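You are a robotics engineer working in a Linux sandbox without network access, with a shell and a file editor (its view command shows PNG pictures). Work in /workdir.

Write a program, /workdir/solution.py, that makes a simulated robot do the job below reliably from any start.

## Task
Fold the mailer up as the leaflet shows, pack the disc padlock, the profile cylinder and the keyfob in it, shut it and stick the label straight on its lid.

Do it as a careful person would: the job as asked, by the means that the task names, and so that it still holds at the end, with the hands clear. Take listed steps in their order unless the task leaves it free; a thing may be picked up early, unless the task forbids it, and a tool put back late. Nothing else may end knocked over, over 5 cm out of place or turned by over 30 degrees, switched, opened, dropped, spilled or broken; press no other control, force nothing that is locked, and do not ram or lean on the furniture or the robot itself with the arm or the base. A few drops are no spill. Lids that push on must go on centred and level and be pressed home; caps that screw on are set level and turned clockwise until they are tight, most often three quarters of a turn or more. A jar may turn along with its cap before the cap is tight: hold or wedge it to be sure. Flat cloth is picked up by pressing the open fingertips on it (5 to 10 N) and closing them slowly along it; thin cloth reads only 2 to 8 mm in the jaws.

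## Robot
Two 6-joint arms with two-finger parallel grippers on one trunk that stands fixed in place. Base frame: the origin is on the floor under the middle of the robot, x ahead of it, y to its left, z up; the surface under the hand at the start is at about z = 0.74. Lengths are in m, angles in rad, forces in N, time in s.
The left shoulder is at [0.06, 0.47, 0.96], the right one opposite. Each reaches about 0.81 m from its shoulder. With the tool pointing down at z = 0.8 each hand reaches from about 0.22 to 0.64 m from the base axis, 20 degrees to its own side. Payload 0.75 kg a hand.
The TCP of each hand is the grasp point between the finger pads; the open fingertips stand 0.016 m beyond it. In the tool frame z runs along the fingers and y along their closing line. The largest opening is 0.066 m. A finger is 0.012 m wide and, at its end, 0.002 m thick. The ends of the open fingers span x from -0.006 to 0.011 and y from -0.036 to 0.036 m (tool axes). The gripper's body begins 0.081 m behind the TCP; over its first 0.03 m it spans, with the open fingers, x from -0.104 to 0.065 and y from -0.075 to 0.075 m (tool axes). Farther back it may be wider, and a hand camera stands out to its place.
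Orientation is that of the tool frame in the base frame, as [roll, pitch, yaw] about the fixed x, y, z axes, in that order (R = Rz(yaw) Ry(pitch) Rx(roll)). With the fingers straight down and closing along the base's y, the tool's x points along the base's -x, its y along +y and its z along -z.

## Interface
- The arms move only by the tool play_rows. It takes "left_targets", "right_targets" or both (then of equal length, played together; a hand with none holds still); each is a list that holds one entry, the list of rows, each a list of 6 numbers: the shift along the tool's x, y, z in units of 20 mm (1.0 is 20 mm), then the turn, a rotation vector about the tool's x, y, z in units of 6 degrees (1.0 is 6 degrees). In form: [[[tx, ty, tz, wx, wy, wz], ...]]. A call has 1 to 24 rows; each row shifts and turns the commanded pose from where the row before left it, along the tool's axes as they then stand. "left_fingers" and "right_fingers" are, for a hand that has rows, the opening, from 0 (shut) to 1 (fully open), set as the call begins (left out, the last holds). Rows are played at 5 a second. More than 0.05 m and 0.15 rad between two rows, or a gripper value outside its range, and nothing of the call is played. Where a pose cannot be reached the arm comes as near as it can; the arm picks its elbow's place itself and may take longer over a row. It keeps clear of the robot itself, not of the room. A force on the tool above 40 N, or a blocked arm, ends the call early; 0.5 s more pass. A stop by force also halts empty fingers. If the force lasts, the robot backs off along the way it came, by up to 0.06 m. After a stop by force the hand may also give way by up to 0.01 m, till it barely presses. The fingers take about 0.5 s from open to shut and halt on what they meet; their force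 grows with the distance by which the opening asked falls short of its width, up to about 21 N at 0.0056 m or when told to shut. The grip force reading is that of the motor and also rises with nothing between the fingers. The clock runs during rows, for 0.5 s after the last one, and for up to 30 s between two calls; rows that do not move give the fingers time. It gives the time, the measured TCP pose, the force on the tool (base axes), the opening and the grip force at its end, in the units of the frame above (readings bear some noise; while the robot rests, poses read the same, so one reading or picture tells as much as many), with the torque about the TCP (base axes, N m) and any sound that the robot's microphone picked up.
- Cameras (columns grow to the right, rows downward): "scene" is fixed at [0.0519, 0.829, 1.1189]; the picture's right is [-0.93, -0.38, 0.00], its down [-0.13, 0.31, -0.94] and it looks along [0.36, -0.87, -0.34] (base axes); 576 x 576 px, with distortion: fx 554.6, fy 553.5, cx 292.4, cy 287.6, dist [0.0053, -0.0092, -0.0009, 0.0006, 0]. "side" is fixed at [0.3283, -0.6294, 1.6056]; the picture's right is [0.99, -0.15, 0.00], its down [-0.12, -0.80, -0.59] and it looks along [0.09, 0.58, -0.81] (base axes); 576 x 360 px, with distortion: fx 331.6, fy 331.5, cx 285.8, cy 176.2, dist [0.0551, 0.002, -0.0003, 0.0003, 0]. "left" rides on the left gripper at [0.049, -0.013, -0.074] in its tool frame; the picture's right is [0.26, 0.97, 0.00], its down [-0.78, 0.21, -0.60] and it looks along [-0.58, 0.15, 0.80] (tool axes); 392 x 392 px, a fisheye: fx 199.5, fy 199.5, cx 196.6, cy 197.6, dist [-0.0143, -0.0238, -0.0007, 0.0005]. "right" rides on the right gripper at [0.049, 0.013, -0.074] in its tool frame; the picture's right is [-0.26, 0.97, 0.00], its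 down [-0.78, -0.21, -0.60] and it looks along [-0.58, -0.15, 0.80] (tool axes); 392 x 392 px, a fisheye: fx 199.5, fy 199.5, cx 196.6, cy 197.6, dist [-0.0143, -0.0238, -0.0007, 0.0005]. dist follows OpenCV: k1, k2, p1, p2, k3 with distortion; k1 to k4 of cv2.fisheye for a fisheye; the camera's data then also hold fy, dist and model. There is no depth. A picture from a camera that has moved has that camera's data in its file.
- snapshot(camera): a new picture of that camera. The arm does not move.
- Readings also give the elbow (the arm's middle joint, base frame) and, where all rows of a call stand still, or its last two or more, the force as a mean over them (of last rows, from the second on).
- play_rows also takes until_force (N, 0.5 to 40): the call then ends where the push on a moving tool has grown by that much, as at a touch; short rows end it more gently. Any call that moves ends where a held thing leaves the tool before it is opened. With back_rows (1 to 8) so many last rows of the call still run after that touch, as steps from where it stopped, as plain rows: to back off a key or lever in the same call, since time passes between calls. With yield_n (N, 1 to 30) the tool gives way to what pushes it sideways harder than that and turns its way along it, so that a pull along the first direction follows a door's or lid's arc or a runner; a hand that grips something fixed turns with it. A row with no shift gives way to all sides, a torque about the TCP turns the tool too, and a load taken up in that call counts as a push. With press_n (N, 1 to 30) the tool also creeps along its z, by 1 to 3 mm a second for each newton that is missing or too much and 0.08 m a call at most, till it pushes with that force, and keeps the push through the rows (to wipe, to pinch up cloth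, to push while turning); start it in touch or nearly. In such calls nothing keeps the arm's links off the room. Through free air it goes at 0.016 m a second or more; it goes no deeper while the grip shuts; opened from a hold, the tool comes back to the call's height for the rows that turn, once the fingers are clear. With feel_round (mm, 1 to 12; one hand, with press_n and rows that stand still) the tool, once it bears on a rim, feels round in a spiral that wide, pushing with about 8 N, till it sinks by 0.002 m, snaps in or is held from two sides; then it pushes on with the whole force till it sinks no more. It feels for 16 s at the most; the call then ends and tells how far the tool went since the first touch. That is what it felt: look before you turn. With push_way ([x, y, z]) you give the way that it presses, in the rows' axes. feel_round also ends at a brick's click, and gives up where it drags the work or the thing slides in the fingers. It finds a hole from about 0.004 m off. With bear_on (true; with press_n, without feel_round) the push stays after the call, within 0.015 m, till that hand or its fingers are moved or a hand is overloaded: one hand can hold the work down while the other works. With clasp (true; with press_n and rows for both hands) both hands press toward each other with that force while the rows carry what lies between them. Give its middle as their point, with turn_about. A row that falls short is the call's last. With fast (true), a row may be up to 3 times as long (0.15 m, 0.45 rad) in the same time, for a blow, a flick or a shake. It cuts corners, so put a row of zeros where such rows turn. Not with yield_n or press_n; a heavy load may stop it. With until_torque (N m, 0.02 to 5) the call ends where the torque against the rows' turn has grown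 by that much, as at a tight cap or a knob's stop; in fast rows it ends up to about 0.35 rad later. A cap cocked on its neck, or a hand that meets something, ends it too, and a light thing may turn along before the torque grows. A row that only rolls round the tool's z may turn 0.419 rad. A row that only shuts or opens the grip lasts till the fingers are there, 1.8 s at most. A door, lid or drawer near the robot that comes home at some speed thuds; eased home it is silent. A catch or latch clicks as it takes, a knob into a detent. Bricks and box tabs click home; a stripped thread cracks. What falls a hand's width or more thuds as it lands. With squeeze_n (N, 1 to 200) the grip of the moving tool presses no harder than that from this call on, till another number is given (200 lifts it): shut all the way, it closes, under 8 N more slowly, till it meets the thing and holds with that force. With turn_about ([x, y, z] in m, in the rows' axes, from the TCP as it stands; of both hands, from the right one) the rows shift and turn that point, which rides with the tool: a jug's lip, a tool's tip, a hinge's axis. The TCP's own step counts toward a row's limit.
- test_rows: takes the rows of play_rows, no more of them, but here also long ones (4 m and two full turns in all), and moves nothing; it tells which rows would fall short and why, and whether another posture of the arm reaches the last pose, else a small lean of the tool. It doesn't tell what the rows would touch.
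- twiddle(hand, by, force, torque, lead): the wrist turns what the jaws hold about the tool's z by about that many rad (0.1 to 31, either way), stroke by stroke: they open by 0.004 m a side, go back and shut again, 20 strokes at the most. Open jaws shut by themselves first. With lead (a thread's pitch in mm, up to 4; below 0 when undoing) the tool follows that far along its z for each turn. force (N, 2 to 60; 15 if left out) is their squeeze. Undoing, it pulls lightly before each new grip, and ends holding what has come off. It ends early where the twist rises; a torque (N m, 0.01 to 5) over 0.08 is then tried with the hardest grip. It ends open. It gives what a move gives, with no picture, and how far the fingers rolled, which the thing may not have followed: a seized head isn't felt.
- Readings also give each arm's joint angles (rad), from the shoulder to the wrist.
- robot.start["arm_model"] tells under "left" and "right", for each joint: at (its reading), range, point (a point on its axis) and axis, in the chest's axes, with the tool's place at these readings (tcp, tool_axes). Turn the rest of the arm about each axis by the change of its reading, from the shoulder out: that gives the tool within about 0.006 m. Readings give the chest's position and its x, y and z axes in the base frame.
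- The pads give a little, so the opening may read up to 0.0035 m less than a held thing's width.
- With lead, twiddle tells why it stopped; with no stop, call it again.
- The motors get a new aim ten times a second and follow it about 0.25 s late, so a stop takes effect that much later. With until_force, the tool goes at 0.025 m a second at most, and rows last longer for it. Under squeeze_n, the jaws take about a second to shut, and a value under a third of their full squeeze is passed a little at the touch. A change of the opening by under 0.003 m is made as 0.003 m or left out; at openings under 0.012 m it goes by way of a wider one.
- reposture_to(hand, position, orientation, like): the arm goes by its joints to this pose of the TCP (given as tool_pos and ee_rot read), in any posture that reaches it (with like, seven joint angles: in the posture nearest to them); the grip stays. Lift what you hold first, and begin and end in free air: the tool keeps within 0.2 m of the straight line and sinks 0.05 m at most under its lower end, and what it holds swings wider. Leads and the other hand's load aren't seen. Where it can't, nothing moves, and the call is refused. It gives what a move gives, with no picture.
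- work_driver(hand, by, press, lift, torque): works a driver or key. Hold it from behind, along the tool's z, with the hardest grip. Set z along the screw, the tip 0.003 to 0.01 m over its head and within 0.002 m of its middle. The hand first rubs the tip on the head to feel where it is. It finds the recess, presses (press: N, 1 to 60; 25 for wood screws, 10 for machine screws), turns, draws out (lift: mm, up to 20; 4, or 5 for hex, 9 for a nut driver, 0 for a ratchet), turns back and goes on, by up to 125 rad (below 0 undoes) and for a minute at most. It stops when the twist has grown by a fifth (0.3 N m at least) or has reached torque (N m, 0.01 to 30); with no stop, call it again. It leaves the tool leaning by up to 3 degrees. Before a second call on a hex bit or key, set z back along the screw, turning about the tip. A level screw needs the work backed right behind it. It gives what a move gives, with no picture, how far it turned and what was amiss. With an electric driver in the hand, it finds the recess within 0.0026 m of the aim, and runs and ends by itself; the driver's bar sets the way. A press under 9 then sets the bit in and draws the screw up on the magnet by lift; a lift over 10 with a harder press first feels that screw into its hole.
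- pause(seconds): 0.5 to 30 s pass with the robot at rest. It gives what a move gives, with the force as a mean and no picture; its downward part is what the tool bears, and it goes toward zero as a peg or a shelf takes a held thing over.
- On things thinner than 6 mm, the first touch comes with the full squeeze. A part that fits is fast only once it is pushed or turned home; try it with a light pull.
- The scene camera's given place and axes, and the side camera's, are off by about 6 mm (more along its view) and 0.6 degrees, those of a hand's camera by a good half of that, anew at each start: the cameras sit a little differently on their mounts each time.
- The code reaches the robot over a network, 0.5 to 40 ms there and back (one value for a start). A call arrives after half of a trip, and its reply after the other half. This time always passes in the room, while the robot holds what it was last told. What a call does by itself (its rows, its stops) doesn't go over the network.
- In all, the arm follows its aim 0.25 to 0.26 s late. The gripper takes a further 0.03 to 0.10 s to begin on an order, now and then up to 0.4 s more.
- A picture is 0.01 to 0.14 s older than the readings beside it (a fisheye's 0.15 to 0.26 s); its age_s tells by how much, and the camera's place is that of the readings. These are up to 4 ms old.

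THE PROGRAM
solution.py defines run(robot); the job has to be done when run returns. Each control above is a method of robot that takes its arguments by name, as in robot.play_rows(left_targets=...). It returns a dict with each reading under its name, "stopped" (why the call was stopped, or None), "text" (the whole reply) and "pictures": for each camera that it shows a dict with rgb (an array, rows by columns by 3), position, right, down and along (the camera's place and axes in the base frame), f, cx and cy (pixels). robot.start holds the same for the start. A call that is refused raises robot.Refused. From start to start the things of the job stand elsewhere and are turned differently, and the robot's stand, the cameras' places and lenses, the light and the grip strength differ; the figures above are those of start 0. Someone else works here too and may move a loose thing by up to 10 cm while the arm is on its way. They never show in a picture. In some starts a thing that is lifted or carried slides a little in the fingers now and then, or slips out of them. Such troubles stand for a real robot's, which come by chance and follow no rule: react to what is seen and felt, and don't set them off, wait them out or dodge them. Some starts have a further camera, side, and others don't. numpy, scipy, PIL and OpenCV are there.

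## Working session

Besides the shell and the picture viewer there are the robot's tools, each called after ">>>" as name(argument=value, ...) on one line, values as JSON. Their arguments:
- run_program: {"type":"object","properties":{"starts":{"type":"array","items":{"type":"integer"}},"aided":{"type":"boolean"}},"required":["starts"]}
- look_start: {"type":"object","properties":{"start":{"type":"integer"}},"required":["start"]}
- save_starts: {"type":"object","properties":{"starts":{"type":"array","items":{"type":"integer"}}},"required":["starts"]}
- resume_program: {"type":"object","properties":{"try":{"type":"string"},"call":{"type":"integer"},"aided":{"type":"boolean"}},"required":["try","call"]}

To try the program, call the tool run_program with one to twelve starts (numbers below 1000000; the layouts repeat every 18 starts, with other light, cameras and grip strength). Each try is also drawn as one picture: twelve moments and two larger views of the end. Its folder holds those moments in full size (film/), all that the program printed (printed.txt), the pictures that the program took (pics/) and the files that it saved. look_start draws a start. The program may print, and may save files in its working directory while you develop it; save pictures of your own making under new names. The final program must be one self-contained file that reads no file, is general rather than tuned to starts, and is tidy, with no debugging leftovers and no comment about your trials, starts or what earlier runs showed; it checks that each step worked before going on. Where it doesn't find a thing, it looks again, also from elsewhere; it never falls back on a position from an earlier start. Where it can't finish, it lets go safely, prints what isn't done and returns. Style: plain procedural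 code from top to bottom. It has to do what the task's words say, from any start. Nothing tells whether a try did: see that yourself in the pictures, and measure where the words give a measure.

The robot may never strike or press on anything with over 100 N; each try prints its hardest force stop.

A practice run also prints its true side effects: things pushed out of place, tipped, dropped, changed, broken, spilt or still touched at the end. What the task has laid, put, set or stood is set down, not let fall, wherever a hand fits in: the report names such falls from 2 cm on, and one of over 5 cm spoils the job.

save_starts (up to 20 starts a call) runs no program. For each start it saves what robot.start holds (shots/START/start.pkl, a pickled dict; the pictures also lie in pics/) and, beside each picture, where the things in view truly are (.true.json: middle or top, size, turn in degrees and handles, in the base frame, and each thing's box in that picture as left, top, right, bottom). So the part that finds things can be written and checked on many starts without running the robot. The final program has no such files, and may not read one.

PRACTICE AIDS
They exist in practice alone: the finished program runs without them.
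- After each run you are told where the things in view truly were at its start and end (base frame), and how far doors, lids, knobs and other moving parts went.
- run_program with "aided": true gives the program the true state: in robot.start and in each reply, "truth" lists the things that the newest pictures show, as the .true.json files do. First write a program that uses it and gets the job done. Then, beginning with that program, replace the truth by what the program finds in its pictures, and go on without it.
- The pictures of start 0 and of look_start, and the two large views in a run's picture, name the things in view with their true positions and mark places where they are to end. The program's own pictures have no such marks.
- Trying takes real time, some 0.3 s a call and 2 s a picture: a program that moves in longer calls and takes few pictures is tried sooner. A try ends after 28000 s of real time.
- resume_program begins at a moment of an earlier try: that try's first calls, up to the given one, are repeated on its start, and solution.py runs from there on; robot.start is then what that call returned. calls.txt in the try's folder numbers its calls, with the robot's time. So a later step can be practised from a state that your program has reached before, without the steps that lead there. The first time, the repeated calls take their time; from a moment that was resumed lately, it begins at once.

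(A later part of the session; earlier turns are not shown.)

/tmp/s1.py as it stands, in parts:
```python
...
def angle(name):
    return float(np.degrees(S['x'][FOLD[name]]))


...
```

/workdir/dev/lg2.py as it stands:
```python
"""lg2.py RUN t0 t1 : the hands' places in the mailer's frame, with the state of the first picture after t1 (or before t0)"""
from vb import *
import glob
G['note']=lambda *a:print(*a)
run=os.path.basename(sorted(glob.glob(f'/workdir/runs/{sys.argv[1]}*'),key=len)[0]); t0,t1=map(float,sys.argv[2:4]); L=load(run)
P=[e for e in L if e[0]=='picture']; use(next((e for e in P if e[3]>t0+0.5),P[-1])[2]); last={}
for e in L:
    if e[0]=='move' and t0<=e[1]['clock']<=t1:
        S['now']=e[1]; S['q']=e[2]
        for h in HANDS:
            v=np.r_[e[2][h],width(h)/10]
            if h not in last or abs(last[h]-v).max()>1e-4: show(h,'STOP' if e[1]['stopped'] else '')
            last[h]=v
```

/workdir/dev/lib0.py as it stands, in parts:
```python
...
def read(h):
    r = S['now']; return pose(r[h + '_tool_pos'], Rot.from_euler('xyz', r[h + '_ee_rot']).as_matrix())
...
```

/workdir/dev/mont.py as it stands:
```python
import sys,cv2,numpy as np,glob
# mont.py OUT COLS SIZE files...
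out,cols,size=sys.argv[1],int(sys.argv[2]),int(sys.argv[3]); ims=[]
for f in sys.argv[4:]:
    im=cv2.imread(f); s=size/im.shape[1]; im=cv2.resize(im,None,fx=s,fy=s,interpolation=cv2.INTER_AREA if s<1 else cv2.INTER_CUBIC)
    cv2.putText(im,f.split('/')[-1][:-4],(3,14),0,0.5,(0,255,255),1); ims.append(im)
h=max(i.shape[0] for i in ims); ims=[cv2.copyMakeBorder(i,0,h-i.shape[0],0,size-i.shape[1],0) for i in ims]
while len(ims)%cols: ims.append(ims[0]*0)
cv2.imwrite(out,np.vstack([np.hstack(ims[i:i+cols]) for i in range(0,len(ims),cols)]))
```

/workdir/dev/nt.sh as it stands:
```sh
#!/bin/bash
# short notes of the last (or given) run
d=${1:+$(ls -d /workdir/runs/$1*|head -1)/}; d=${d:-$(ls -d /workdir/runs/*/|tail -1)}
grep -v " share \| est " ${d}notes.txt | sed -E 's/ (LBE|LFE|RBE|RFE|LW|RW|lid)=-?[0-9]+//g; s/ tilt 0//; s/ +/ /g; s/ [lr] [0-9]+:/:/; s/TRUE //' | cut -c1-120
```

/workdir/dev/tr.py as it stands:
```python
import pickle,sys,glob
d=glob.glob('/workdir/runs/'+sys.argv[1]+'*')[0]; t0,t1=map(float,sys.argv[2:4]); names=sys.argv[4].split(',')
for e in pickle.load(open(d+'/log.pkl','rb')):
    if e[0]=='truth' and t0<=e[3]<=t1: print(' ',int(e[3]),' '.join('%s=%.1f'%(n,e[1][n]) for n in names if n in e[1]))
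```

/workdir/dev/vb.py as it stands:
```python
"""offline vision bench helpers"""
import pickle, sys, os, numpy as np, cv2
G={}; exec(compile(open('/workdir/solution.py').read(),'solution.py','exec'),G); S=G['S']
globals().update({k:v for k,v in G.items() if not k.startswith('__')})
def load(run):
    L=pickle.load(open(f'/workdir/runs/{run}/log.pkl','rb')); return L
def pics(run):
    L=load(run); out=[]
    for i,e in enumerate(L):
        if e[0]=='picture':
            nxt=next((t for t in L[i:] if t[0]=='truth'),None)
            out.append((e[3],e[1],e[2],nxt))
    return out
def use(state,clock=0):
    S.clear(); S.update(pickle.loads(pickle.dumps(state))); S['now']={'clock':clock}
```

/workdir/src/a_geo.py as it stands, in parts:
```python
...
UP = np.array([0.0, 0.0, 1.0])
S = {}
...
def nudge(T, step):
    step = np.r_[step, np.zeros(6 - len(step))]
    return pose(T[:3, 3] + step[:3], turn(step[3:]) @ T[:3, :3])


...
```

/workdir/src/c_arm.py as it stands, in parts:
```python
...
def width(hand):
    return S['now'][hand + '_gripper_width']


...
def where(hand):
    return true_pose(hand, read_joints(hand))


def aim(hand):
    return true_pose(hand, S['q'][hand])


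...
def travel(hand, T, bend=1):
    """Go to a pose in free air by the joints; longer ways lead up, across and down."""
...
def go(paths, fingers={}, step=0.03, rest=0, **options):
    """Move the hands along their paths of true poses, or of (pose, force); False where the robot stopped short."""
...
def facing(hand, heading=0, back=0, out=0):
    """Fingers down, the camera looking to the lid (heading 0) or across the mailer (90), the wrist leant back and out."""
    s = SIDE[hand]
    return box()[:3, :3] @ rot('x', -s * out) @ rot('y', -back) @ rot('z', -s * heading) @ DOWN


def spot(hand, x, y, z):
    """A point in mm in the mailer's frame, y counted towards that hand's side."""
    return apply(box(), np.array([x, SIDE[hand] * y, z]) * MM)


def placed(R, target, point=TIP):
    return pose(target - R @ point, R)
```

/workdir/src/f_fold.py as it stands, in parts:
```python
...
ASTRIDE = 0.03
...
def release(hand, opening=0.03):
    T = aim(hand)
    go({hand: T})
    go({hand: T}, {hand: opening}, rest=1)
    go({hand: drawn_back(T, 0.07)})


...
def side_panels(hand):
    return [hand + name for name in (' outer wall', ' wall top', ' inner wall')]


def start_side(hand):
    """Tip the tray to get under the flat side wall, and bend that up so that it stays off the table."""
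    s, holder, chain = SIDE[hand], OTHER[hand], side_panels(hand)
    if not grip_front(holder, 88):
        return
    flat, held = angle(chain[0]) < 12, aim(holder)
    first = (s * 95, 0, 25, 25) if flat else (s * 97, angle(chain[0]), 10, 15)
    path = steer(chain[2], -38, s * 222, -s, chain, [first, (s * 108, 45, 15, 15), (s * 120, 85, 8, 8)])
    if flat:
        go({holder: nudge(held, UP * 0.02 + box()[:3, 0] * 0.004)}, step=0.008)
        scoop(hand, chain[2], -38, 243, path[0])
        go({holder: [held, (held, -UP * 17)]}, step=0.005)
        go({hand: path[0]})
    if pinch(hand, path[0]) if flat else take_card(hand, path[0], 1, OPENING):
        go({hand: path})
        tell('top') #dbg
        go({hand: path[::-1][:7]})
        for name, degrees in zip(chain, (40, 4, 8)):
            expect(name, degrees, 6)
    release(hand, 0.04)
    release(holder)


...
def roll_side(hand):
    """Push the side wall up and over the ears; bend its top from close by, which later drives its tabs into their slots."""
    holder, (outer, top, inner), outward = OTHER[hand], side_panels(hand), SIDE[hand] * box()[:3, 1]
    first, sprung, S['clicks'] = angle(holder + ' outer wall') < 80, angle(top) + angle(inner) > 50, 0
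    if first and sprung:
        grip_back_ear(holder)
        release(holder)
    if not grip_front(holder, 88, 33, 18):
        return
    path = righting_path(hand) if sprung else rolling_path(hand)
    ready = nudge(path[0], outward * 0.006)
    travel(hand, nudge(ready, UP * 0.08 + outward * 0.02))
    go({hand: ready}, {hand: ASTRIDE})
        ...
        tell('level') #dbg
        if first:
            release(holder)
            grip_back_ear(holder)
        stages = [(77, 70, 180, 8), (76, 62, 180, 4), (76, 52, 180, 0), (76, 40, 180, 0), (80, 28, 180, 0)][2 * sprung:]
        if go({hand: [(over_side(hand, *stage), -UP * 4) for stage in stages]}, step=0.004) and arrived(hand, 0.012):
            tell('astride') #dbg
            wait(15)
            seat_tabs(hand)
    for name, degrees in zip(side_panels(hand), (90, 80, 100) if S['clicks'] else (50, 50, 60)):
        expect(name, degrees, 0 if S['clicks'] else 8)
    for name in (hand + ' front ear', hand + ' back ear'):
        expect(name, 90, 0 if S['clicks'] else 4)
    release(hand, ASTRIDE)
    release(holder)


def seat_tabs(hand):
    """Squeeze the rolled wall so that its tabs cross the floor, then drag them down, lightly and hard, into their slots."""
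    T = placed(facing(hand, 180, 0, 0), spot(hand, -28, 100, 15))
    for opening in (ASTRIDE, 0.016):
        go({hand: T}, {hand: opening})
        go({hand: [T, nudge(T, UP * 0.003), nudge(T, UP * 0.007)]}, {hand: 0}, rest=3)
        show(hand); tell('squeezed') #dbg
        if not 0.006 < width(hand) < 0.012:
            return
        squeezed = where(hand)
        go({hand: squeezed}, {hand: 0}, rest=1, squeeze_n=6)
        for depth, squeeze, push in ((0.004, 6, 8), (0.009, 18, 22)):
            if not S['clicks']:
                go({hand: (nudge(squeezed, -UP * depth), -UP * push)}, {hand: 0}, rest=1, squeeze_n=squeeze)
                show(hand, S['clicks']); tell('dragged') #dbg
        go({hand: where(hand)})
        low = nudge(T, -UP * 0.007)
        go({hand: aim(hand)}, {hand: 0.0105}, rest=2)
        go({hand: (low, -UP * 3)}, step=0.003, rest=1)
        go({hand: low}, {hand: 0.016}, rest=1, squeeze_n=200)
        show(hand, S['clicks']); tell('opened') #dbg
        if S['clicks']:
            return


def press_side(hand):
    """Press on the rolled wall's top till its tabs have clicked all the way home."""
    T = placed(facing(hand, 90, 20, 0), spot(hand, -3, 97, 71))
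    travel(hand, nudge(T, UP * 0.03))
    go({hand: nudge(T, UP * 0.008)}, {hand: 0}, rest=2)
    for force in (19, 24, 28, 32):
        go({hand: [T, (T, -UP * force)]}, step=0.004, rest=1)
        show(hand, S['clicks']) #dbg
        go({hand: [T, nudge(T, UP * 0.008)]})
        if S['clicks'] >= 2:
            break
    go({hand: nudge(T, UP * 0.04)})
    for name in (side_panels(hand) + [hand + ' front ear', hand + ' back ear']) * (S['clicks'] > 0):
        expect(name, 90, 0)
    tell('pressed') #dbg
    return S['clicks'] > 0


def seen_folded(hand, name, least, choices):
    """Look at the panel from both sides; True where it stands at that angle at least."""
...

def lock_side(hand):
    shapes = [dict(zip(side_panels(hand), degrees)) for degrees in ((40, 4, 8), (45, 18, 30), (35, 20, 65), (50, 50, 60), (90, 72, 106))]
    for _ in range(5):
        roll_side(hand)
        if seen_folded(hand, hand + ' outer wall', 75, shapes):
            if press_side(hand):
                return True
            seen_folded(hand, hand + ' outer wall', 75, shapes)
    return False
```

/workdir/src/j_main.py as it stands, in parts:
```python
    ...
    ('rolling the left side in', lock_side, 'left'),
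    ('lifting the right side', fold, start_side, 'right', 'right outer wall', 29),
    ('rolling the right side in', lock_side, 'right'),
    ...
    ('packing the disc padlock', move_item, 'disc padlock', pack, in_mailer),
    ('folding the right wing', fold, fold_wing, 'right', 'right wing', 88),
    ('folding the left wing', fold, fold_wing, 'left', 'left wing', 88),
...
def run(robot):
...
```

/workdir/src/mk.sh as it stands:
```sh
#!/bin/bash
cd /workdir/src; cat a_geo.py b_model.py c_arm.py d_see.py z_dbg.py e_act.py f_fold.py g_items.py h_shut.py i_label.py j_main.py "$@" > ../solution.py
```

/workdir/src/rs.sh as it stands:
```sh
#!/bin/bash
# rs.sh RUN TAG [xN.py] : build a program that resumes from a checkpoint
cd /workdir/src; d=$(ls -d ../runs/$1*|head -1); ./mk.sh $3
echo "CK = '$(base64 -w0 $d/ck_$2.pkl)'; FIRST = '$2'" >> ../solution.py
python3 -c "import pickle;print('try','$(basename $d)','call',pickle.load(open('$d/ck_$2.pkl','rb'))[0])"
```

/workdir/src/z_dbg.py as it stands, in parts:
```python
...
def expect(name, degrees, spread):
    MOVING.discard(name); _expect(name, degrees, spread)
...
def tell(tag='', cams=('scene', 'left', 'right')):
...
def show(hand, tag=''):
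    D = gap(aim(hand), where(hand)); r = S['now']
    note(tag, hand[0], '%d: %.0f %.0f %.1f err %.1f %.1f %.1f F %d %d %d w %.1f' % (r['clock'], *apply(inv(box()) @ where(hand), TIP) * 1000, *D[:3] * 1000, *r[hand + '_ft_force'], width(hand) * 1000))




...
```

```bash
cd /workdir/dev; cat > at.py <<'E'
"""at.py RUN t0 t1 [size]: montage of the program's pictures taken between these robot times"""
import sys,glob,re,os,subprocess
d=glob.glob('/workdir/runs/'+sys.argv[1]+'*')[0]; t0,t1=map(float,sys.argv[2:4])
times=[float(l.split()[1]) for l in open(d+'/calls.txt') if 'snapshot' in l]
files=sorted((f for f in glob.glob(d+'/pics/*.png') if not os.path.basename(f).startswith('000')),key=lambda f:int(os.path.basename(f).split('_')[0]))
times=times[len(times)-len(files):]
sel=[f for f,t in zip(files,times) if t0<=t<=t1]; print(len(files),len(times),[os.path.basename(f) for f in sel])
subprocess.run(['python3','/workdir/dev/mont.py','/workdir/v/a.png',str(min(3,len(sel))),sys.argv[4] if sys.argv[4:] else '500']+sel)
E
python3 at.py 085_start22 721 741
```

```text
114 114 ['558_scene.png', '559_left.png', '560_right.png', '564_scene.png', '565_left.png', '566_right.png']
```

View /workdir/v/a.png

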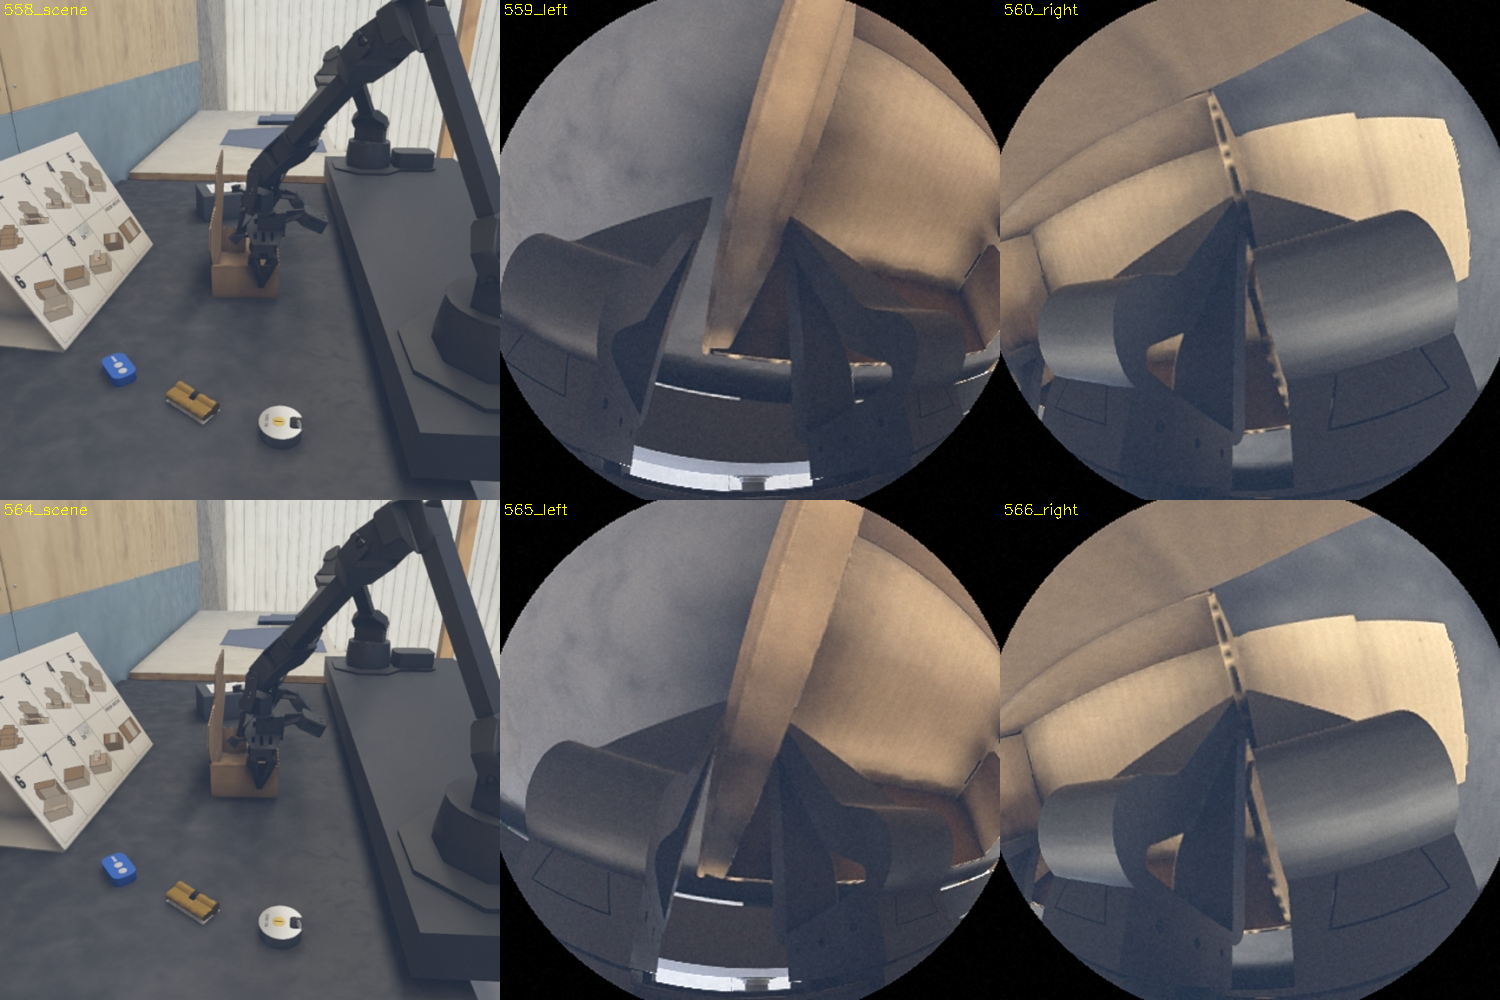

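```bash
cd /workdir/runs; python3 - <<'E'
import pickle,glob,re
for d in sorted(glob.glob('084_*')+glob.glob('085_*')):
    ts=[int(l.split()[0]) for l in open(d+'/notes.txt') if 'TRUE squeezed' in l]
    L=[e[1] for e in pickle.load(open(d+'/log.pkl','rb')) if e[0]=='move']
    out=[]
    for t in ts:
        i=min(range(len(L)),key=lambda i:abs(L[i]['clock']-t-0.5)); r=L[i]
        h=max(('left','right'),key=lambda h:r[h+'_gripper_width'])
        out.append('%s w%.1f f%.0f'%(h[0],r[h+'_gripper_width']*1000,r[h+'_finger_force']))
    print(d,' | '.join(out),' clicks at',[int(r['clock']) for r in L if 'click' in r['text']],ts)
E
for k in 14 17 19 20; do echo "-- $k"; ../dev/nt.sh 085_start$k | sed -n '/step 12/,/step 14/p' | grep -v "squeezed\|dragged\|opened\|err"; done
```

```text
084_start0 l w8.4 f21 | l w8.4 f21 | r w8.4 f20  clicks at [792, 1004] [774, 787, 1002]
084_start10 l w8.3 f33 | r w8.3 f33  clicks at [751, 909] [748, 906]
084_start5 l w8.0 f33 | r w8.0 f32  clicks at [751, 909] [748, 906]
084_start7 l w8.4 f24 | r w8.3 f24  clicks at [786, 949] [781, 946]
084_start8 l w8.1 f33 | r w8.3 f33  clicks at [777, 939] [774, 936]
084_start9 l w8.2 f33 | r w8.2 f32  clicks at [796, 962] [791, 959]
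085_start11 l w8.7 f9 | r w8.1 f31  clicks at [784, 943] [782, 940]
085_start12 l w8.2 f33 | r w8.2 f32  clicks at [797, 958] [794, 955]
085_start13 l w8.4 f25 | r w8.4 f25  clicks at [788, 949] [785, 946]
085_start14 l w8.1 f33 | r w8.3 f33  clicks at [753, 912] [750, 909]
085_start15 l w8.1 f33 | r w8.1 f33  clicks at [811, 971] [808, 968]
085_start16 l w8.3 f25 | r w9.0 f7  clicks at [811, 969] [809, 967]
085_start17 l w8.5 f20 | r w8.5 f21  clicks at [773, 987] [770, 983]
085_start19 l w8.4 f25 | r w8.4 f26  clicks at [796, 1064] [794, 1061]
085_start20 l w8.4 f22 | l w8.4 f22 | r w8.4 f22  clicks at [795, 1005] [776, 790, 1003]
085_start22 l w17.4 f19  clicks at [745] [740]
085_start24 l w8.1 f33 | r w8.1 f33  clicks at [785, 944] [783, 941]
085_start3 l w8.3 f27 | r w8.3 f27  clicks at [810, 970] [807, 967]
-- 14
 794 == step 12 lifting the right side
 828 top (4 4 0 tilt 3) front=91 LOW=90 LWT=91 LIW=89 ROW=84 RWT=7 RIW=11
 852 (5 2 0) front=90 LOW=90 LWT=91 LIW=89 ROW=38 RWT=6 RIW=11
 852 == step 13 rolling the right side in
 887 level (4 3 0) back=92 front=89 LOW=90 LWT=91 LIW=89 ROW=90 RWT=48 RIW=24
 890 astride (4 3 0) back=92 front=89 LOW=90 LWT=91 LIW=89 ROW=90 RWT=99 RIW=61
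 940 (5 1 0) front=89 LOW=90 LWT=91 LIW=89 ROW=90 RWT=83 RIW=97
 953 pressed (5 0 0) front=90 LOW=90 LWT=91 ROW=90 RWT=94 RIW=86
 953 == step 14 packing the profile cylinder
-- 17
 814 == step 12 lifting the right side
 848 top (9 17 7 tilt 4) front=89 LOW=90 LWT=92 LIW=87 ROW=52 RWT=13 RIW=21
 873 (-1 -1 0) front=89 LOW=90 LWT=92 LIW=87 ROW=23 RWT=4 RIW=9
 900 top (-1 2 1 tilt 3) front=91 LOW=90 LWT=92 LIW=87 ROW=84 RWT=7 RIW=11
 926 (-2 0 0) front=89 LOW=90 LWT=92 LIW=87 ROW=38 RWT=4 RIW=9
 926 == step 13 rolling the right side in
 961 level (-4 -1 1) back=91 front=89 LOW=90 LWT=92 LIW=87 ROW=90 RWT=51 RIW=22
 965 astride (-4 -1 1) back=88 front=89 LOW=90 LWT=92 LIW=87 ROW=90 RWT=99 RIW=60
 1015 (-1 -2 0) front=88 LOW=90 LWT=92 LIW=87 ROW=90 RWT=82 RIW=97
 1028 pressed (-1 -3 0) back=89 front=90 LOW=90 LWT=92 ROW=90 RWT=92 RIW=87
 1028 == step 14 packing the profile cylinder
-- 19
 839 == step 12 lifting the right side
 873 top (17 13 7 tilt 4) front=91 LOW=90 LWT=92 LIW=87 ROW=51 RWT=14 RIW=23
 899 (6 -1 -1) front=89 LOW=90 LWT=92 LIW=87 ROW=22 RWT=4 RIW=9
 927 top (18 11 6 tilt 4) front=91 LOW=90 LWT=92 LIW=87 ROW=52 RWT=14 RIW=23
 952 (6 -1 0) front=90 LOW=90 LWT=92 LIW=87 ROW=24 RWT=4 RIW=10
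 979 top (6 2 0 tilt 4) front=91 LOW=90 LWT=92 LIW=87 ROW=82 RWT=8 RIW=12
 1004 (5 -1 -1) front=89 LOW=90 LWT=92 LIW=87 ROW=37 RWT=5 RIW=10
 1004 == step 13 rolling the right side in
 1039 level (5 0 -1) back=88 front=90 LOW=90 LWT=92 LIW=87 ROW=90 RWT=49 RIW=23
 1043 astride (5 0 -1) back=88 front=90 LOW=90 LWT=92 LIW=87 ROW=90 RWT=99 RIW=61
 1093 (5 -3 0) front=90 LOW=90 LWT=92 LIW=87 ROW=90 RWT=82 RIW=98
 1106 pressed (5 -4 0) back=90 front=88 LOW=90 LWT=92 ROW=90 RWT=93 RIW=86
 1106 == step 14 packing the profile cylinder
-- 20
 836 == step 12 lifting the right side
 870 top (6 16 7 tilt 4) front=90 LOW=90 LWT=91 LIW=88 ROW=52 RWT=13 RIW=23
 896 (-3 0 0) front=90 LOW=90 LWT=91 LIW=88 ROW=24 RWT=4 RIW=10
 922 top (-4 4 1 tilt 3) front=91 LOW=90 LWT=91 LIW=88 ROW=81 RWT=8 RIW=13
 947 (-4 1 0) front=89 LOW=90 LWT=91 LIW=88 ROW=37 RWT=4 RIW=10
 947 == step 13 rolling the right side in
 981 level (-6 1 0) back=88 front=90 LOW=90 LWT=91 LIW=88 ROW=90 RWT=48 RIW=24
 984 astride (-6 1 0) back=88 front=90 LOW=90 LWT=91 LIW=88 ROW=90 RWT=99 RIW=61
 1033 (-3 -1 0) front=88 LOW=90 LWT=91 LIW=88 ROW=90 RWT=83 RIW=97
 1046 pressed (-3 -2 0) back=89 front=89 LOW=90 LWT=91 ROW=90 RWT=93 RIW=86
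 1046 == step 14 packing the profile cylinder
```

```bash
cd /workdir/runs; for d in 085_*; do t=$(grep "step 12" $d/notes.txt | awk '{print $1}'); [ -z "$t" ] && continue; echo "$d $(python3 ../dev/tr.py $d $((t-1)) $((t+62)) 'back,lid,right wing,right outer wall' | sed 's/right outer wall/ROW/;s/right wing/RW/' | tr '\n' '|')"; done
```

```text
085_start11   825 back=90.4 lid=2.3 RW=0.2|  858 RW=2.0 ROW=82.9|  884 RW=2.0 ROW=37.5|
085_start12   839 back=90.5 lid=3.0 RW=0.2|  872 RW=0.2 ROW=85.0|  897 RW=0.2 ROW=39.0|
085_start13   830 back=90.4 lid=3.1 RW=0.2|  863 back=91.6 RW=17.3 ROW=53.0|  889 RW=7.2 ROW=35.3|
085_start14   794 back=91.4 lid=2.1 RW=0.2|  828 RW=-0.3 ROW=84.3|  852 RW=-0.3 ROW=38.3|
085_start15   852 back=91.1 lid=1.3 RW=0.1|  886 RW=0.1 ROW=85.2|  912 RW=0.1 ROW=38.7|
085_start16   852 back=91.1 lid=1.7 RW=0.1|  886 RW=-0.1 ROW=83.1|  911 RW=-0.1 ROW=38.0|
085_start17   814 lid=2.7 RW=0.2|  848 RW=2.7 ROW=52.3|  873 RW=0.7 ROW=23.0|
085_start19   839 back=90.1 lid=4.5 RW=0.1|  873 RW=2.9 ROW=51.1|  899 RW=1.4 ROW=22.1|
085_start20   836 back=90.9 lid=3.1 RW=0.1|  870 RW=14.1 ROW=52.2|  896 RW=5.3 ROW=23.5|
085_start24   827 back=90.4 lid=1.9 RW=0.1|  860 RW=0.1 ROW=85.1|  885 RW=0.1 ROW=39.0|
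085_start3   851 back=91.4 lid=0.7 RW=0.3|  885 RW=0.0 ROW=84.6|  910 RW=0.0 ROW=38.7|
```

```bash
cd /workdir/runs; for k in 13 19 20 3 15; do echo "-- $k: $(sed -n '/step 3/,/step 13/p' 085_start$k/notes.txt | grep "TRUE\| est " | awk '{l="";b="";w=""; for(i=3;i<=NF;i++){ if($i~/^lid=/)l=$i; if($i~/^back=/)b=$i; if($i~/^LW=/)w=$i}; if($2=="est"||l!="") printf "%s%s %s %s %s| ", $1, ($2=="TRUE"?"T":""), substr(b,6), l, w}')"; done; python3 ../dev/at.py 085_start13 862 864
```

```text
-- 13: 296 84 lid=3 LW=2| 384 77 lid=2 LW=3| 439 75 lid=5 LW=3| 554 74 lid=5 LW=4| 604 74 lid=4 LW=3| 653 73 lid=5 LW=2| 712 74 lid=5 LW=3| 817 91 lid=4 LW=3| 830T 90 lid=3 LW=2| 889 89 lid=7 | 
-- 19: 302 84 lid=4 LW=5| 391 76 lid=3 LW=5| 446 76 lid=6 LW=4| 562 76 lid=6 LW=3| 612 76 lid=6 LW=2| 661 75 lid=7 LW=3| 721 75 lid=5 LW=4| 825 90 lid=5 LW=2| 839T 90 lid=4 LW=3| 899 89 lid=5 LW=3| 952 88 lid=5 LW=2| 1004 87 lid=6 | 
-- 20: 288 84 lid=3 LW=4| 376 76  LW=3| 431 75 lid=4 LW=2| 546 75 lid=4 | 595 75 lid=3 LW=2| 645 73 lid=5 | 703 74 lid=3 LW=2| 823 90 lid=2 | 836T 91 lid=3 LW=-2| 896 88 lid=7 LW=-5| 947 88 lid=7 LW=-6| 
-- 3: 323 85 lid=2 LW=2| 409 76  LW=4| 464 74 lid=4 LW=3| 579 75 lid=2 LW=4| 628 74  LW=5| 676 74 lid=3 LW=4| 734 74 lid=2 LW=5| 838 90  | 910 90  LW=-2| 
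-- 15: 317 84 lid=3 | 406 76  | 460 75 lid=3 | 576 76 lid=3 | 626 75 lid=4 LW=-2| 676 74 lid=5 | 735 75 lid=2 | 839 90  | 912 90  LW=2| 
168 168 ['672_scene.png', '673_left.png', '674_right.png']
```

View /workdir/v/a.png

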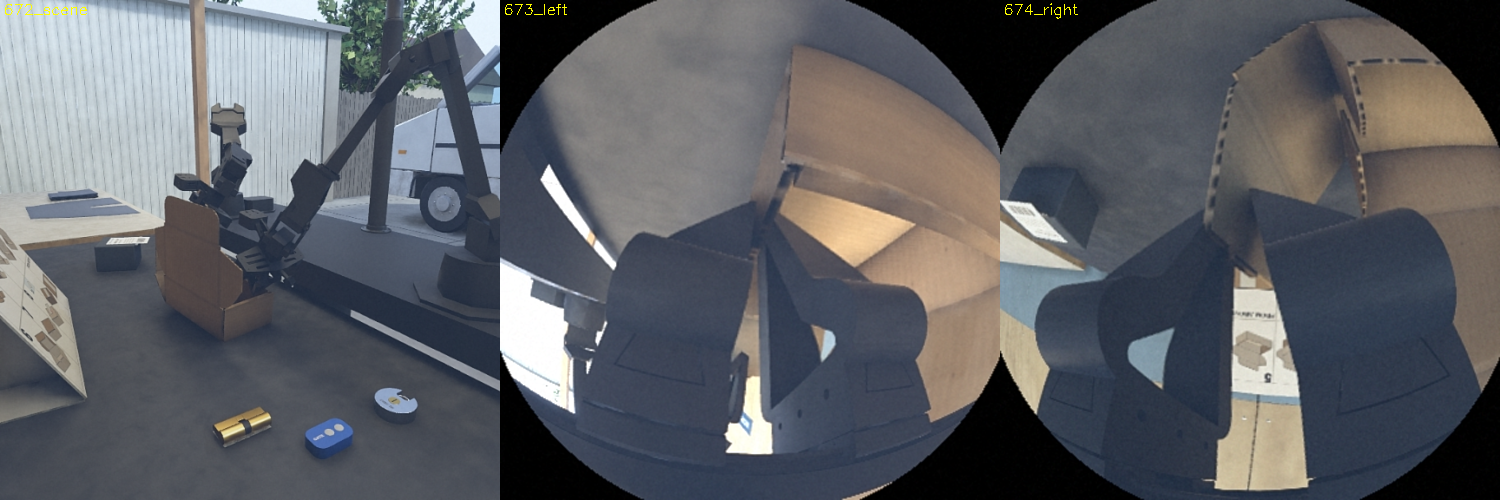

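```bash
cd /workdir/src; python3 - <<'E'
s=open('f_fold.py').read()
s=s.replace('''def start_side(hand):''','''def clear_wing(hand):
    """Bend the lid's wing back a little, where it stands in the way of the side wall's corner."""
    near, far = (placed(facing(hand, 90, 20, 35), spot(hand, x, 138, 132)) for x in (25, 88))
    travel(hand, near)
    go({hand: near}, {hand: 0})
    go({hand: far}, step=0.012, rest=2)
    tell('wing') #dbg
    go({hand: near})
    tell('wing') #dbg
    for name in ('lid', hand + ' wing'):
        expect(name, -3, 4)


def start_side(hand):''')
s=s.replace('''    flat, held = angle(chain[0]) < 12, aim(holder)
''','''    if angle('back') > 83:
        clear_wing(hand)
    flat, held = angle(chain[0]) < 12, aim(holder)
''')
s=s.replace("    first, sprung, S['clicks'] = angle(holder + ' outer wall') < 80, angle(top) + angle(inner) > 50, 0\n","    first, sprung = angle(holder + ' outer wall') < 80, angle(top) + angle(inner) > 50\n")
s=s.replace('''            seat_tabs(hand)
    for name, degrees in zip(side_panels(hand), (90, 80, 100) if S['clicks'] else (50, 50, 60)):
        expect(name, degrees, 0 if S['clicks'] else 8)
    for name in (hand + ' front ear', hand + ' back ear'):
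        expect(name, 90, 0 if S['clicks'] else 4)
    release(hand, ASTRIDE)
    release(holder)
''','''            seat_tabs(hand)
    release(hand, ASTRIDE)
    release(holder)
    for name, degrees in zip(side_panels(hand), (90, 80, 100) if S['clicks'] else (50, 50, 60)):
        expect(name, degrees, 0 if S['clicks'] else 8)
    for name in (hand + ' front ear', hand + ' back ear'):
        expect(name, 90, 0 if S['clicks'] else 4)
''')
a=s.index("def seat_tabs"); b=s.index("def press_side")
s=s[:a]+'''def seat_tabs(hand):
    """Squeeze the rolled wall so that its tabs cross the floor, from lower down where the jaws stall;
    then drag them down, lightly and hard, into their slots."""
    T, low = (placed(facing(hand, 180, 0, 0), spot(hand, -28, 100, z)) for z in (15, 8))
    opening = ASTRIDE
    for _ in range(3):
        go({hand: T}, {hand: opening})
        go({hand: [T, nudge(T, UP * 0.003), nudge(T, UP * 0.007)]}, {hand: 0}, rest=3)
        show(hand); tell('squeezed') #dbg
        if width(hand) < 0.006:
            return
        if width(hand) > 0.012:
            T, opening = nudge(low, -UP * 0.002), width(hand) + 0.005
            continue
        squeezed, opening = where(hand), 0.016
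        go({hand: squeezed}, {hand: 0}, rest=1, squeeze_n=6)
        for depth, squeeze, push in ((0.004, 6, 8), (0.009, 18, 22)):
            if not S['clicks']:
                go({hand: (nudge(squeezed, -UP * depth), -UP * push)}, {hand: 0}, rest=1, squeeze_n=squeeze)
                show(hand, S['clicks']); tell('dragged') #dbg
        go({hand: where(hand)})
        go({hand: aim(hand)}, {hand: 0.0105}, rest=2)
        go({hand: (low, -UP * 3)}, step=0.003, rest=1)
        go({hand: low}, {hand: opening}, rest=1, squeeze_n=200)
        show(hand, S['clicks']); tell('opened') #dbg
        if S['clicks']:
            return


'''+s[b:]
a=s.index("def lock_side")
s=s[:a]+'''def lock_side(hand):
    shapes = [dict(zip(side_panels(hand), degrees)) for degrees in ((40, 4, 8), (45, 18, 30), (35, 20, 65), (50, 50, 60), (90, 72, 106))]
    S['clicks'] = 0
    for _ in range(5):
        if not S['clicks']:
            roll_side(hand)
        if seen_folded(hand, hand + ' outer wall', 75, shapes):
            if press_side(hand):
                return True
            seen_folded(hand, hand + ' outer wall', 75, shapes)
        elif angle(hand + ' outer wall') < 75:
            S['clicks'] = 0
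    return False
'''
open('f_fold.py','w').write(s)
E
./mk.sh; for k in 1 15; do python3 fake.py $k 14 | sed -n '/step 12/,$p' | cut -c1-150; done
```

```text
== step 12
   431.1 CLOSE right wing right 4 [  88. -138.  132.]
== step 13
time 524.5 retries []
calls 630 time 524.5
== step 12
   444.6 CLOSE right wing right 4 [  88. -138.  132.]
   454.9 NEAR LIMIT/JUMP right [ -38. -196.   64.] [0.86 0.37 2.08 0.8  0.22 0.25] [ 0.04 -0.02 -0.03 -0.47 -0.02  0.5 ]
== step 13
time 537.8 retries []
calls 644 time 537.8
```

```bash
cd /workdir/src; echo "LAST = 14" > x30.py; echo "LAST = 12" > x31.py; ./rs.sh 085_start19 12 x30.py
```

```text
try 085_start19 call 607
```

>>> resume_program(try="085_start19", call=607, aided=true)

```text
start 19: the program ran to its end; ended at 1171 s after 322 calls; force stops 4, the hardest at 45 N; side effects: none; picture: runs/086_start19/film.png
truly, at the start (base frame, m): mailer middle [0.328, 0.007, 0.741], turned -119.0 degrees; disc padlock middle [0.646, 0.17, 0.749], turned 54.0 degrees; mailer inside top [0.332, 0.005, 0.743], turned -119.0 degrees; profile cylinder middle [0.367, 0.352, 0.748], turned 133.0 degrees; keyfob middle [0.605, 0.354, 0.748], turned -87.0 degrees; label middle [0.628, -0.393, 0.815], turned -56.0 degrees; mailer back wall middle [0.412, -0.039, 0.741], turned to -0.0 degrees (shut 90.0, open 0.0); mailer right back ear middle [0.35, -0.15, 0.741], turned to 0.0 degrees (shut 90.0, open 0.0); mailer right outer wall middle [0.263, -0.114, 0.741], turned to 0.0 degrees (shut 90.0, open 0.0); mailer right wall top middle [0.245, -0.146, 0.741], turned to 0.0 degrees (shut 90.0, open 0.0); mailer right lid wing middle [0.439, -0.186, 0.741], turned to 0.0 degrees (shut 90.0, open 0.0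); mailer lid middle [0.494, -0.083, 0.741], turned to -0.0 degrees (shut 90.0, open 0.0); mailer front wall middle [0.245, 0.052, 0.741], turned to 0.0 degrees (shut 90.0, open 0.0); mailer right inner wall middle [0.228, -0.178, 0.741], turned to 0.0 degrees (shut 90.0, open 0.0); mailer right front ear middle [0.185, -0.061, 0.741], turned to -0.0 degrees (shut 90.0, open 0.0); mailer left inner wall middle [0.429, 0.191, 0.741], turned to 0.0 degrees (shut 90.0, open 0.0)
truly, at the end (base frame, m): mailer middle [0.425, 0.108, 0.741], turned -104.0 degrees; disc padlock middle [0.463, 0.487, 0.765], turned 101.0 degrees; mailer inside top [0.429, 0.107, 0.743], turned -104.0 degrees; profile cylinder middle [0.467, 0.48, 0.748], turned 180.0 degrees; keyfob middle [0.605, 0.354, 0.748], turned -87.0 degrees; label middle [0.628, -0.393, 0.815], turned -56.0 degrees; mailer right lid wing middle [0.462, -0.022, 0.869], turned to -1.2 degrees (shut 90.0, open 0.0); mailer tuck flap middle [0.489, 0.092, 0.958], turned to -0.0 degrees (shut 90.0, open 0.0); mailer right inner wall middle [0.393, -0.021, 0.828], turned to 1.5 degrees (shut 90.0, open 0.0); mailer left lid wing middle [0.516, 0.206, 0.869], turned to 2.4 degrees (shut 90.0, open 0.0); mailer right wall top middle [0.39, -0.035, 0.795], turned to 63.1 degrees (shut 90.0, open 0.0); mailer lid middle [0.489, 0.092, 0.868], turned to 4.6 degrees (shut 90.0, open 0.0); mailer left inner wall middle [0.452, 0.219, 0.811], turned to 63.7 degrees (shut 90.0, open 0.0); mailer left wall top middle [0.46, 0.249, 0.797], turned to 45.8 degrees (shut 90.0, open 0.0); mailer right front ear middle [0.361, 0.021, 0.779], turned to 91.0 degrees (shut 90.0, open 0.0); mailer right outer wall middle [0.395, -0.014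, 0.767], turned to 48.1 degrees (shut 90.0, open 0.0)
truly, parts that move: mailer back wall turns from 90 (shut) to 0 (open) degrees: -0 at the start, -0 to 91.1 on the way, 85.8 at the end; mailer right back ear turns from 90 (shut) to 0 (open) degrees: 0 at the start, -18.9 to 164.7 on the way, 94 at the end; mailer right outer wall turns from 90 (shut) to 0 (open) degrees: 0 at the start, -2.2 to 91 on the way, 48.1 at the end; mailer right wall top turns from 90 (shut) to 0 (open) degrees: 0 at the start, -0.1 to 122.5 on the way, 63.1 at the end; mailer right lid wing turns from 90 (shut) to 0 (open) degrees: 0 at the start, -4.1 to 0.1 on the way, -1.2 at the end; mailer lid turns from 90 (shut) to 0 (open) degrees: -0 at the start, -0.9 to 6.8 on the way, 4.6 at the end; mailer front wall turns from 90 (shut) to 0 (open) degrees: 0 at the start, 0 to 92.2 on the way, 77.6 at the end; mailer right inner wall turns from 90 (shut) to 0 (open) degrees: 0 at the start, -13.9 to 25.7 on the way, 1.5 at the end
  poor 902.2 right 0.38 fit032
  poor 970.8 left 0.62 fit046
  poor 1025.4 right 0.63 fit048
  poor 1084.3 left 0.47 fit056
  poor 1086.6 left 0.6 fit057
  poor 1130.6 left 0.62 fit059
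  poor 1132.8 left 0.64 fit060
  poor 1152.6 right 0.51 fit061
  poor 1161.3 left 0.64 fit067
  poor 1163.5 left 0.64 fit068
Stopped at rolling the right side in: it did not work. Not done: rolling the right side in, packing the profile cylinder, packing the keyfob, packing the disc padlock, folding the right wing, folding the left wing, shutting the lid, sticking the label on.
time 1170.6 retries ['right outer wall', 'right outer wall', 'right outer wall', 'right outer wall', 'right outer wall']
```

```bash
cd /workdir/runs; head -24 086_start19/notes.txt | cut -c1-190; python3 ../dev/lg2.py 086_start19 845 880 | cut -c1-100; python3 ../dev/at.py 086_start19 850 890 400
```

```text
  839 == step 12 lifting the right side
  862 TRUE wing (7 2 0 tilt 0) back=80 front=88 lid=2 LOW=86 LWT=56 LIW=67 LBE=89 LFE=90 RBE=90 RW=-4
  864 TRUE wing (7 2 0 tilt 0) back=80 front=88 LOW=86 LWT=56 LIW=67 LBE=89 LFE=90 RBE=90 RFE=91
  885 TRUE top (10 -2 -9 tilt 0) front=78 LOW=77 LWT=26 LIW=86 LFE=86 ROW=76 RWT=11 RIW=14 RFE=91
  902 share right 0.38 fit032 [ 0.398  0.08  -0.104]  5/57
  902 share right 0.77 fit033 [ 0.401  0.082 -0.16 ]  54/65
  902 share right 0.79 fit034 [ 0.401  0.081 -0.162] ROW=18 61/66
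  902 share right 0.79 fit035 [ 0.401  0.081 -0.162] ROW=36 60/65
  902 share right 0.39 fit036 [ 0.392  0.086 -0.145] ROW=54 52/144
  902 share right 0.31 fit037 [ 0.395  0.089 -0.032] ROW=72 33/103
  902 share right 0.3 fit038 [0.386 0.087 0.043] ROW=90 21/94
  911 share left 0.8 fit039 [ 0.404  0.089 -0.171]  0/0
  911 est right outer wall 119/124 back=79 front=77 lid=2 LOW=90 LWT=90 LIW=90 LBE=90 LFE=90 LW=4 ROW=34 RWT=4 RIW=11 RBE=88 RFE=90 RW=2
  911 TRUE     (5 -10 0 tilt 0) back=80 front=75 LOW=52 LWT=44 LIW=64 LFE=85 LW=2 ROW=33 RWT=6 RIW=9 RBE=90
  911 == step 13 rolling the right side in
  946 TRUE level (3 -10 0 tilt 0) back=79 front=91 LOW=49 LWT=49 LIW=64 LFE=88 ROW=90 RWT=56 RIW=21 RBE=95 RFE=91
  949    ! 949.0 stopped in row 12 (right hand): the force on the tool passed its limit at 41 N (the readings are from after the stop); the commanded pose is now the measured one []
  962 share right 0.7 fit040 [ 0.402  0.092 -0.17 ]  81/104
  962 share right 0.34 fit041 [ 0.404  0.102 -0.217] ROW=40 RWT=4 RIW=8 4/54
  962 share right 0.82 fit042 [ 0.4    0.088 -0.165] ROW=45 RWT=18 RIW=30 82/89
  962 share right 0.84 fit043 [ 0.4    0.09  -0.166] ROW=35 RWT=20 RIW=65 110/115
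  962 share right 0.7 fit044 [ 0.402  0.092 -0.17 ] ROW=50 RWT=50 RIW=60 81/103
  962 share right 0.61 fit045 [ 0.397  0.068 -0.165] ROW=90 RWT=72 RIW=106 36/73
  970 share left 0.62 fit046 [ 0.405  0.095 -0.174]  0/0
 l 845: -62 96 187.9 err -4.3 -2.3 -85.0 F 0 0 4 w 0.0
 r 845: -25 -199 112.2 err -0.7 -0.9 2.3 F 3 4 -2 w 65.9
 l 846: -64 90 103.9 err -1.4 -4.8 -84.1 F 0 0 3 w 0.0
 l 847: -63 75 78.8 err -0.2 1.9 -2.0 F -5 4 3 w 40.0
 l 848: -64 50 45.7 err -1.2 -0.2 -2.3 F -4 4 4 w 40.0
 l 850: -63 49 45.2 err -0.2 -1.2 -2.8 F -2 4 4 w 1.9
 l 852: -64 50 44.6 err -0.6 -0.4 -3.3 F 1 -3 9 w 1.9
 r 855: -24 -197 325.7 err 1.3 3.3 125.5 F -10 -10 -6 w 65.9
 r 857: 33 -139 359.6 err 46.3 52.8 33.0 F 9 9 5 w 65.9
 r 858: 27 -139 243.9 err -5.6 -1.6 -115.8 F 4 4 2 w 65.9
 r 859: 23 -139 128.4 err -4.2 0.3 -115.6 F 1 0 3 w 65.9
 r 860: 26 -137 134.4 err 1.1 1.3 2.3 F 1 1 -6 w 0.0
 r 862: 84 -134 131.6 err -3.9 3.6 -0.4 F -7 -5 0 w 0.0
 r 864: 24 -137 130.8 err -0.7 1.4 -1.2 F 7 7 -4 w 0.0
 l 865: -60 50 66.4 err -0.3 0.0 -1.5 F 0 -1 -6 w 1.9
 r 868: 33 -140 355.1 err 6.7 1.8 123.5 F 1 1 -4 w 0.0
 r 869: -26 -229 369.0 err -45.3 -97.5 11.7 F 8 6 2 w 0.0
 r 871: -33 -230 283.0 err -7.2 -1.9 -86.1 F 0 0 2 w 0.0
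 r 872: -36 -230 188.9 err -2.5 0.1 -94.1 F 0 0 3 w 0.0
 r 873: -40 -227 94.4 err -4.5 2.1 -94.8 F 1 0 2 w 0.0
 r 874: -38 -228 36.9 err -0.1 0.2 0.7 F -1 -1 3 w 65.6
 r 875: -38 -206 25.4 err -0.1 -0.7 -0.9 F -5 -3 3 w 65.6
 l 878: -61 52 47.6 err 1.5 1.7 -0.3 F -5 2 22 w 3.2
 r 879: -38 -206 37.7 err 0.1 -0.8 -1.2 F 5 3 -8 w 65.6
50 50 ['679_scene.png', '680_left.png', '681_right.png', '683_scene.png', '684_left.png', '685_right.png', '699_scene.png', '700_left.png', '701_right.png']
```

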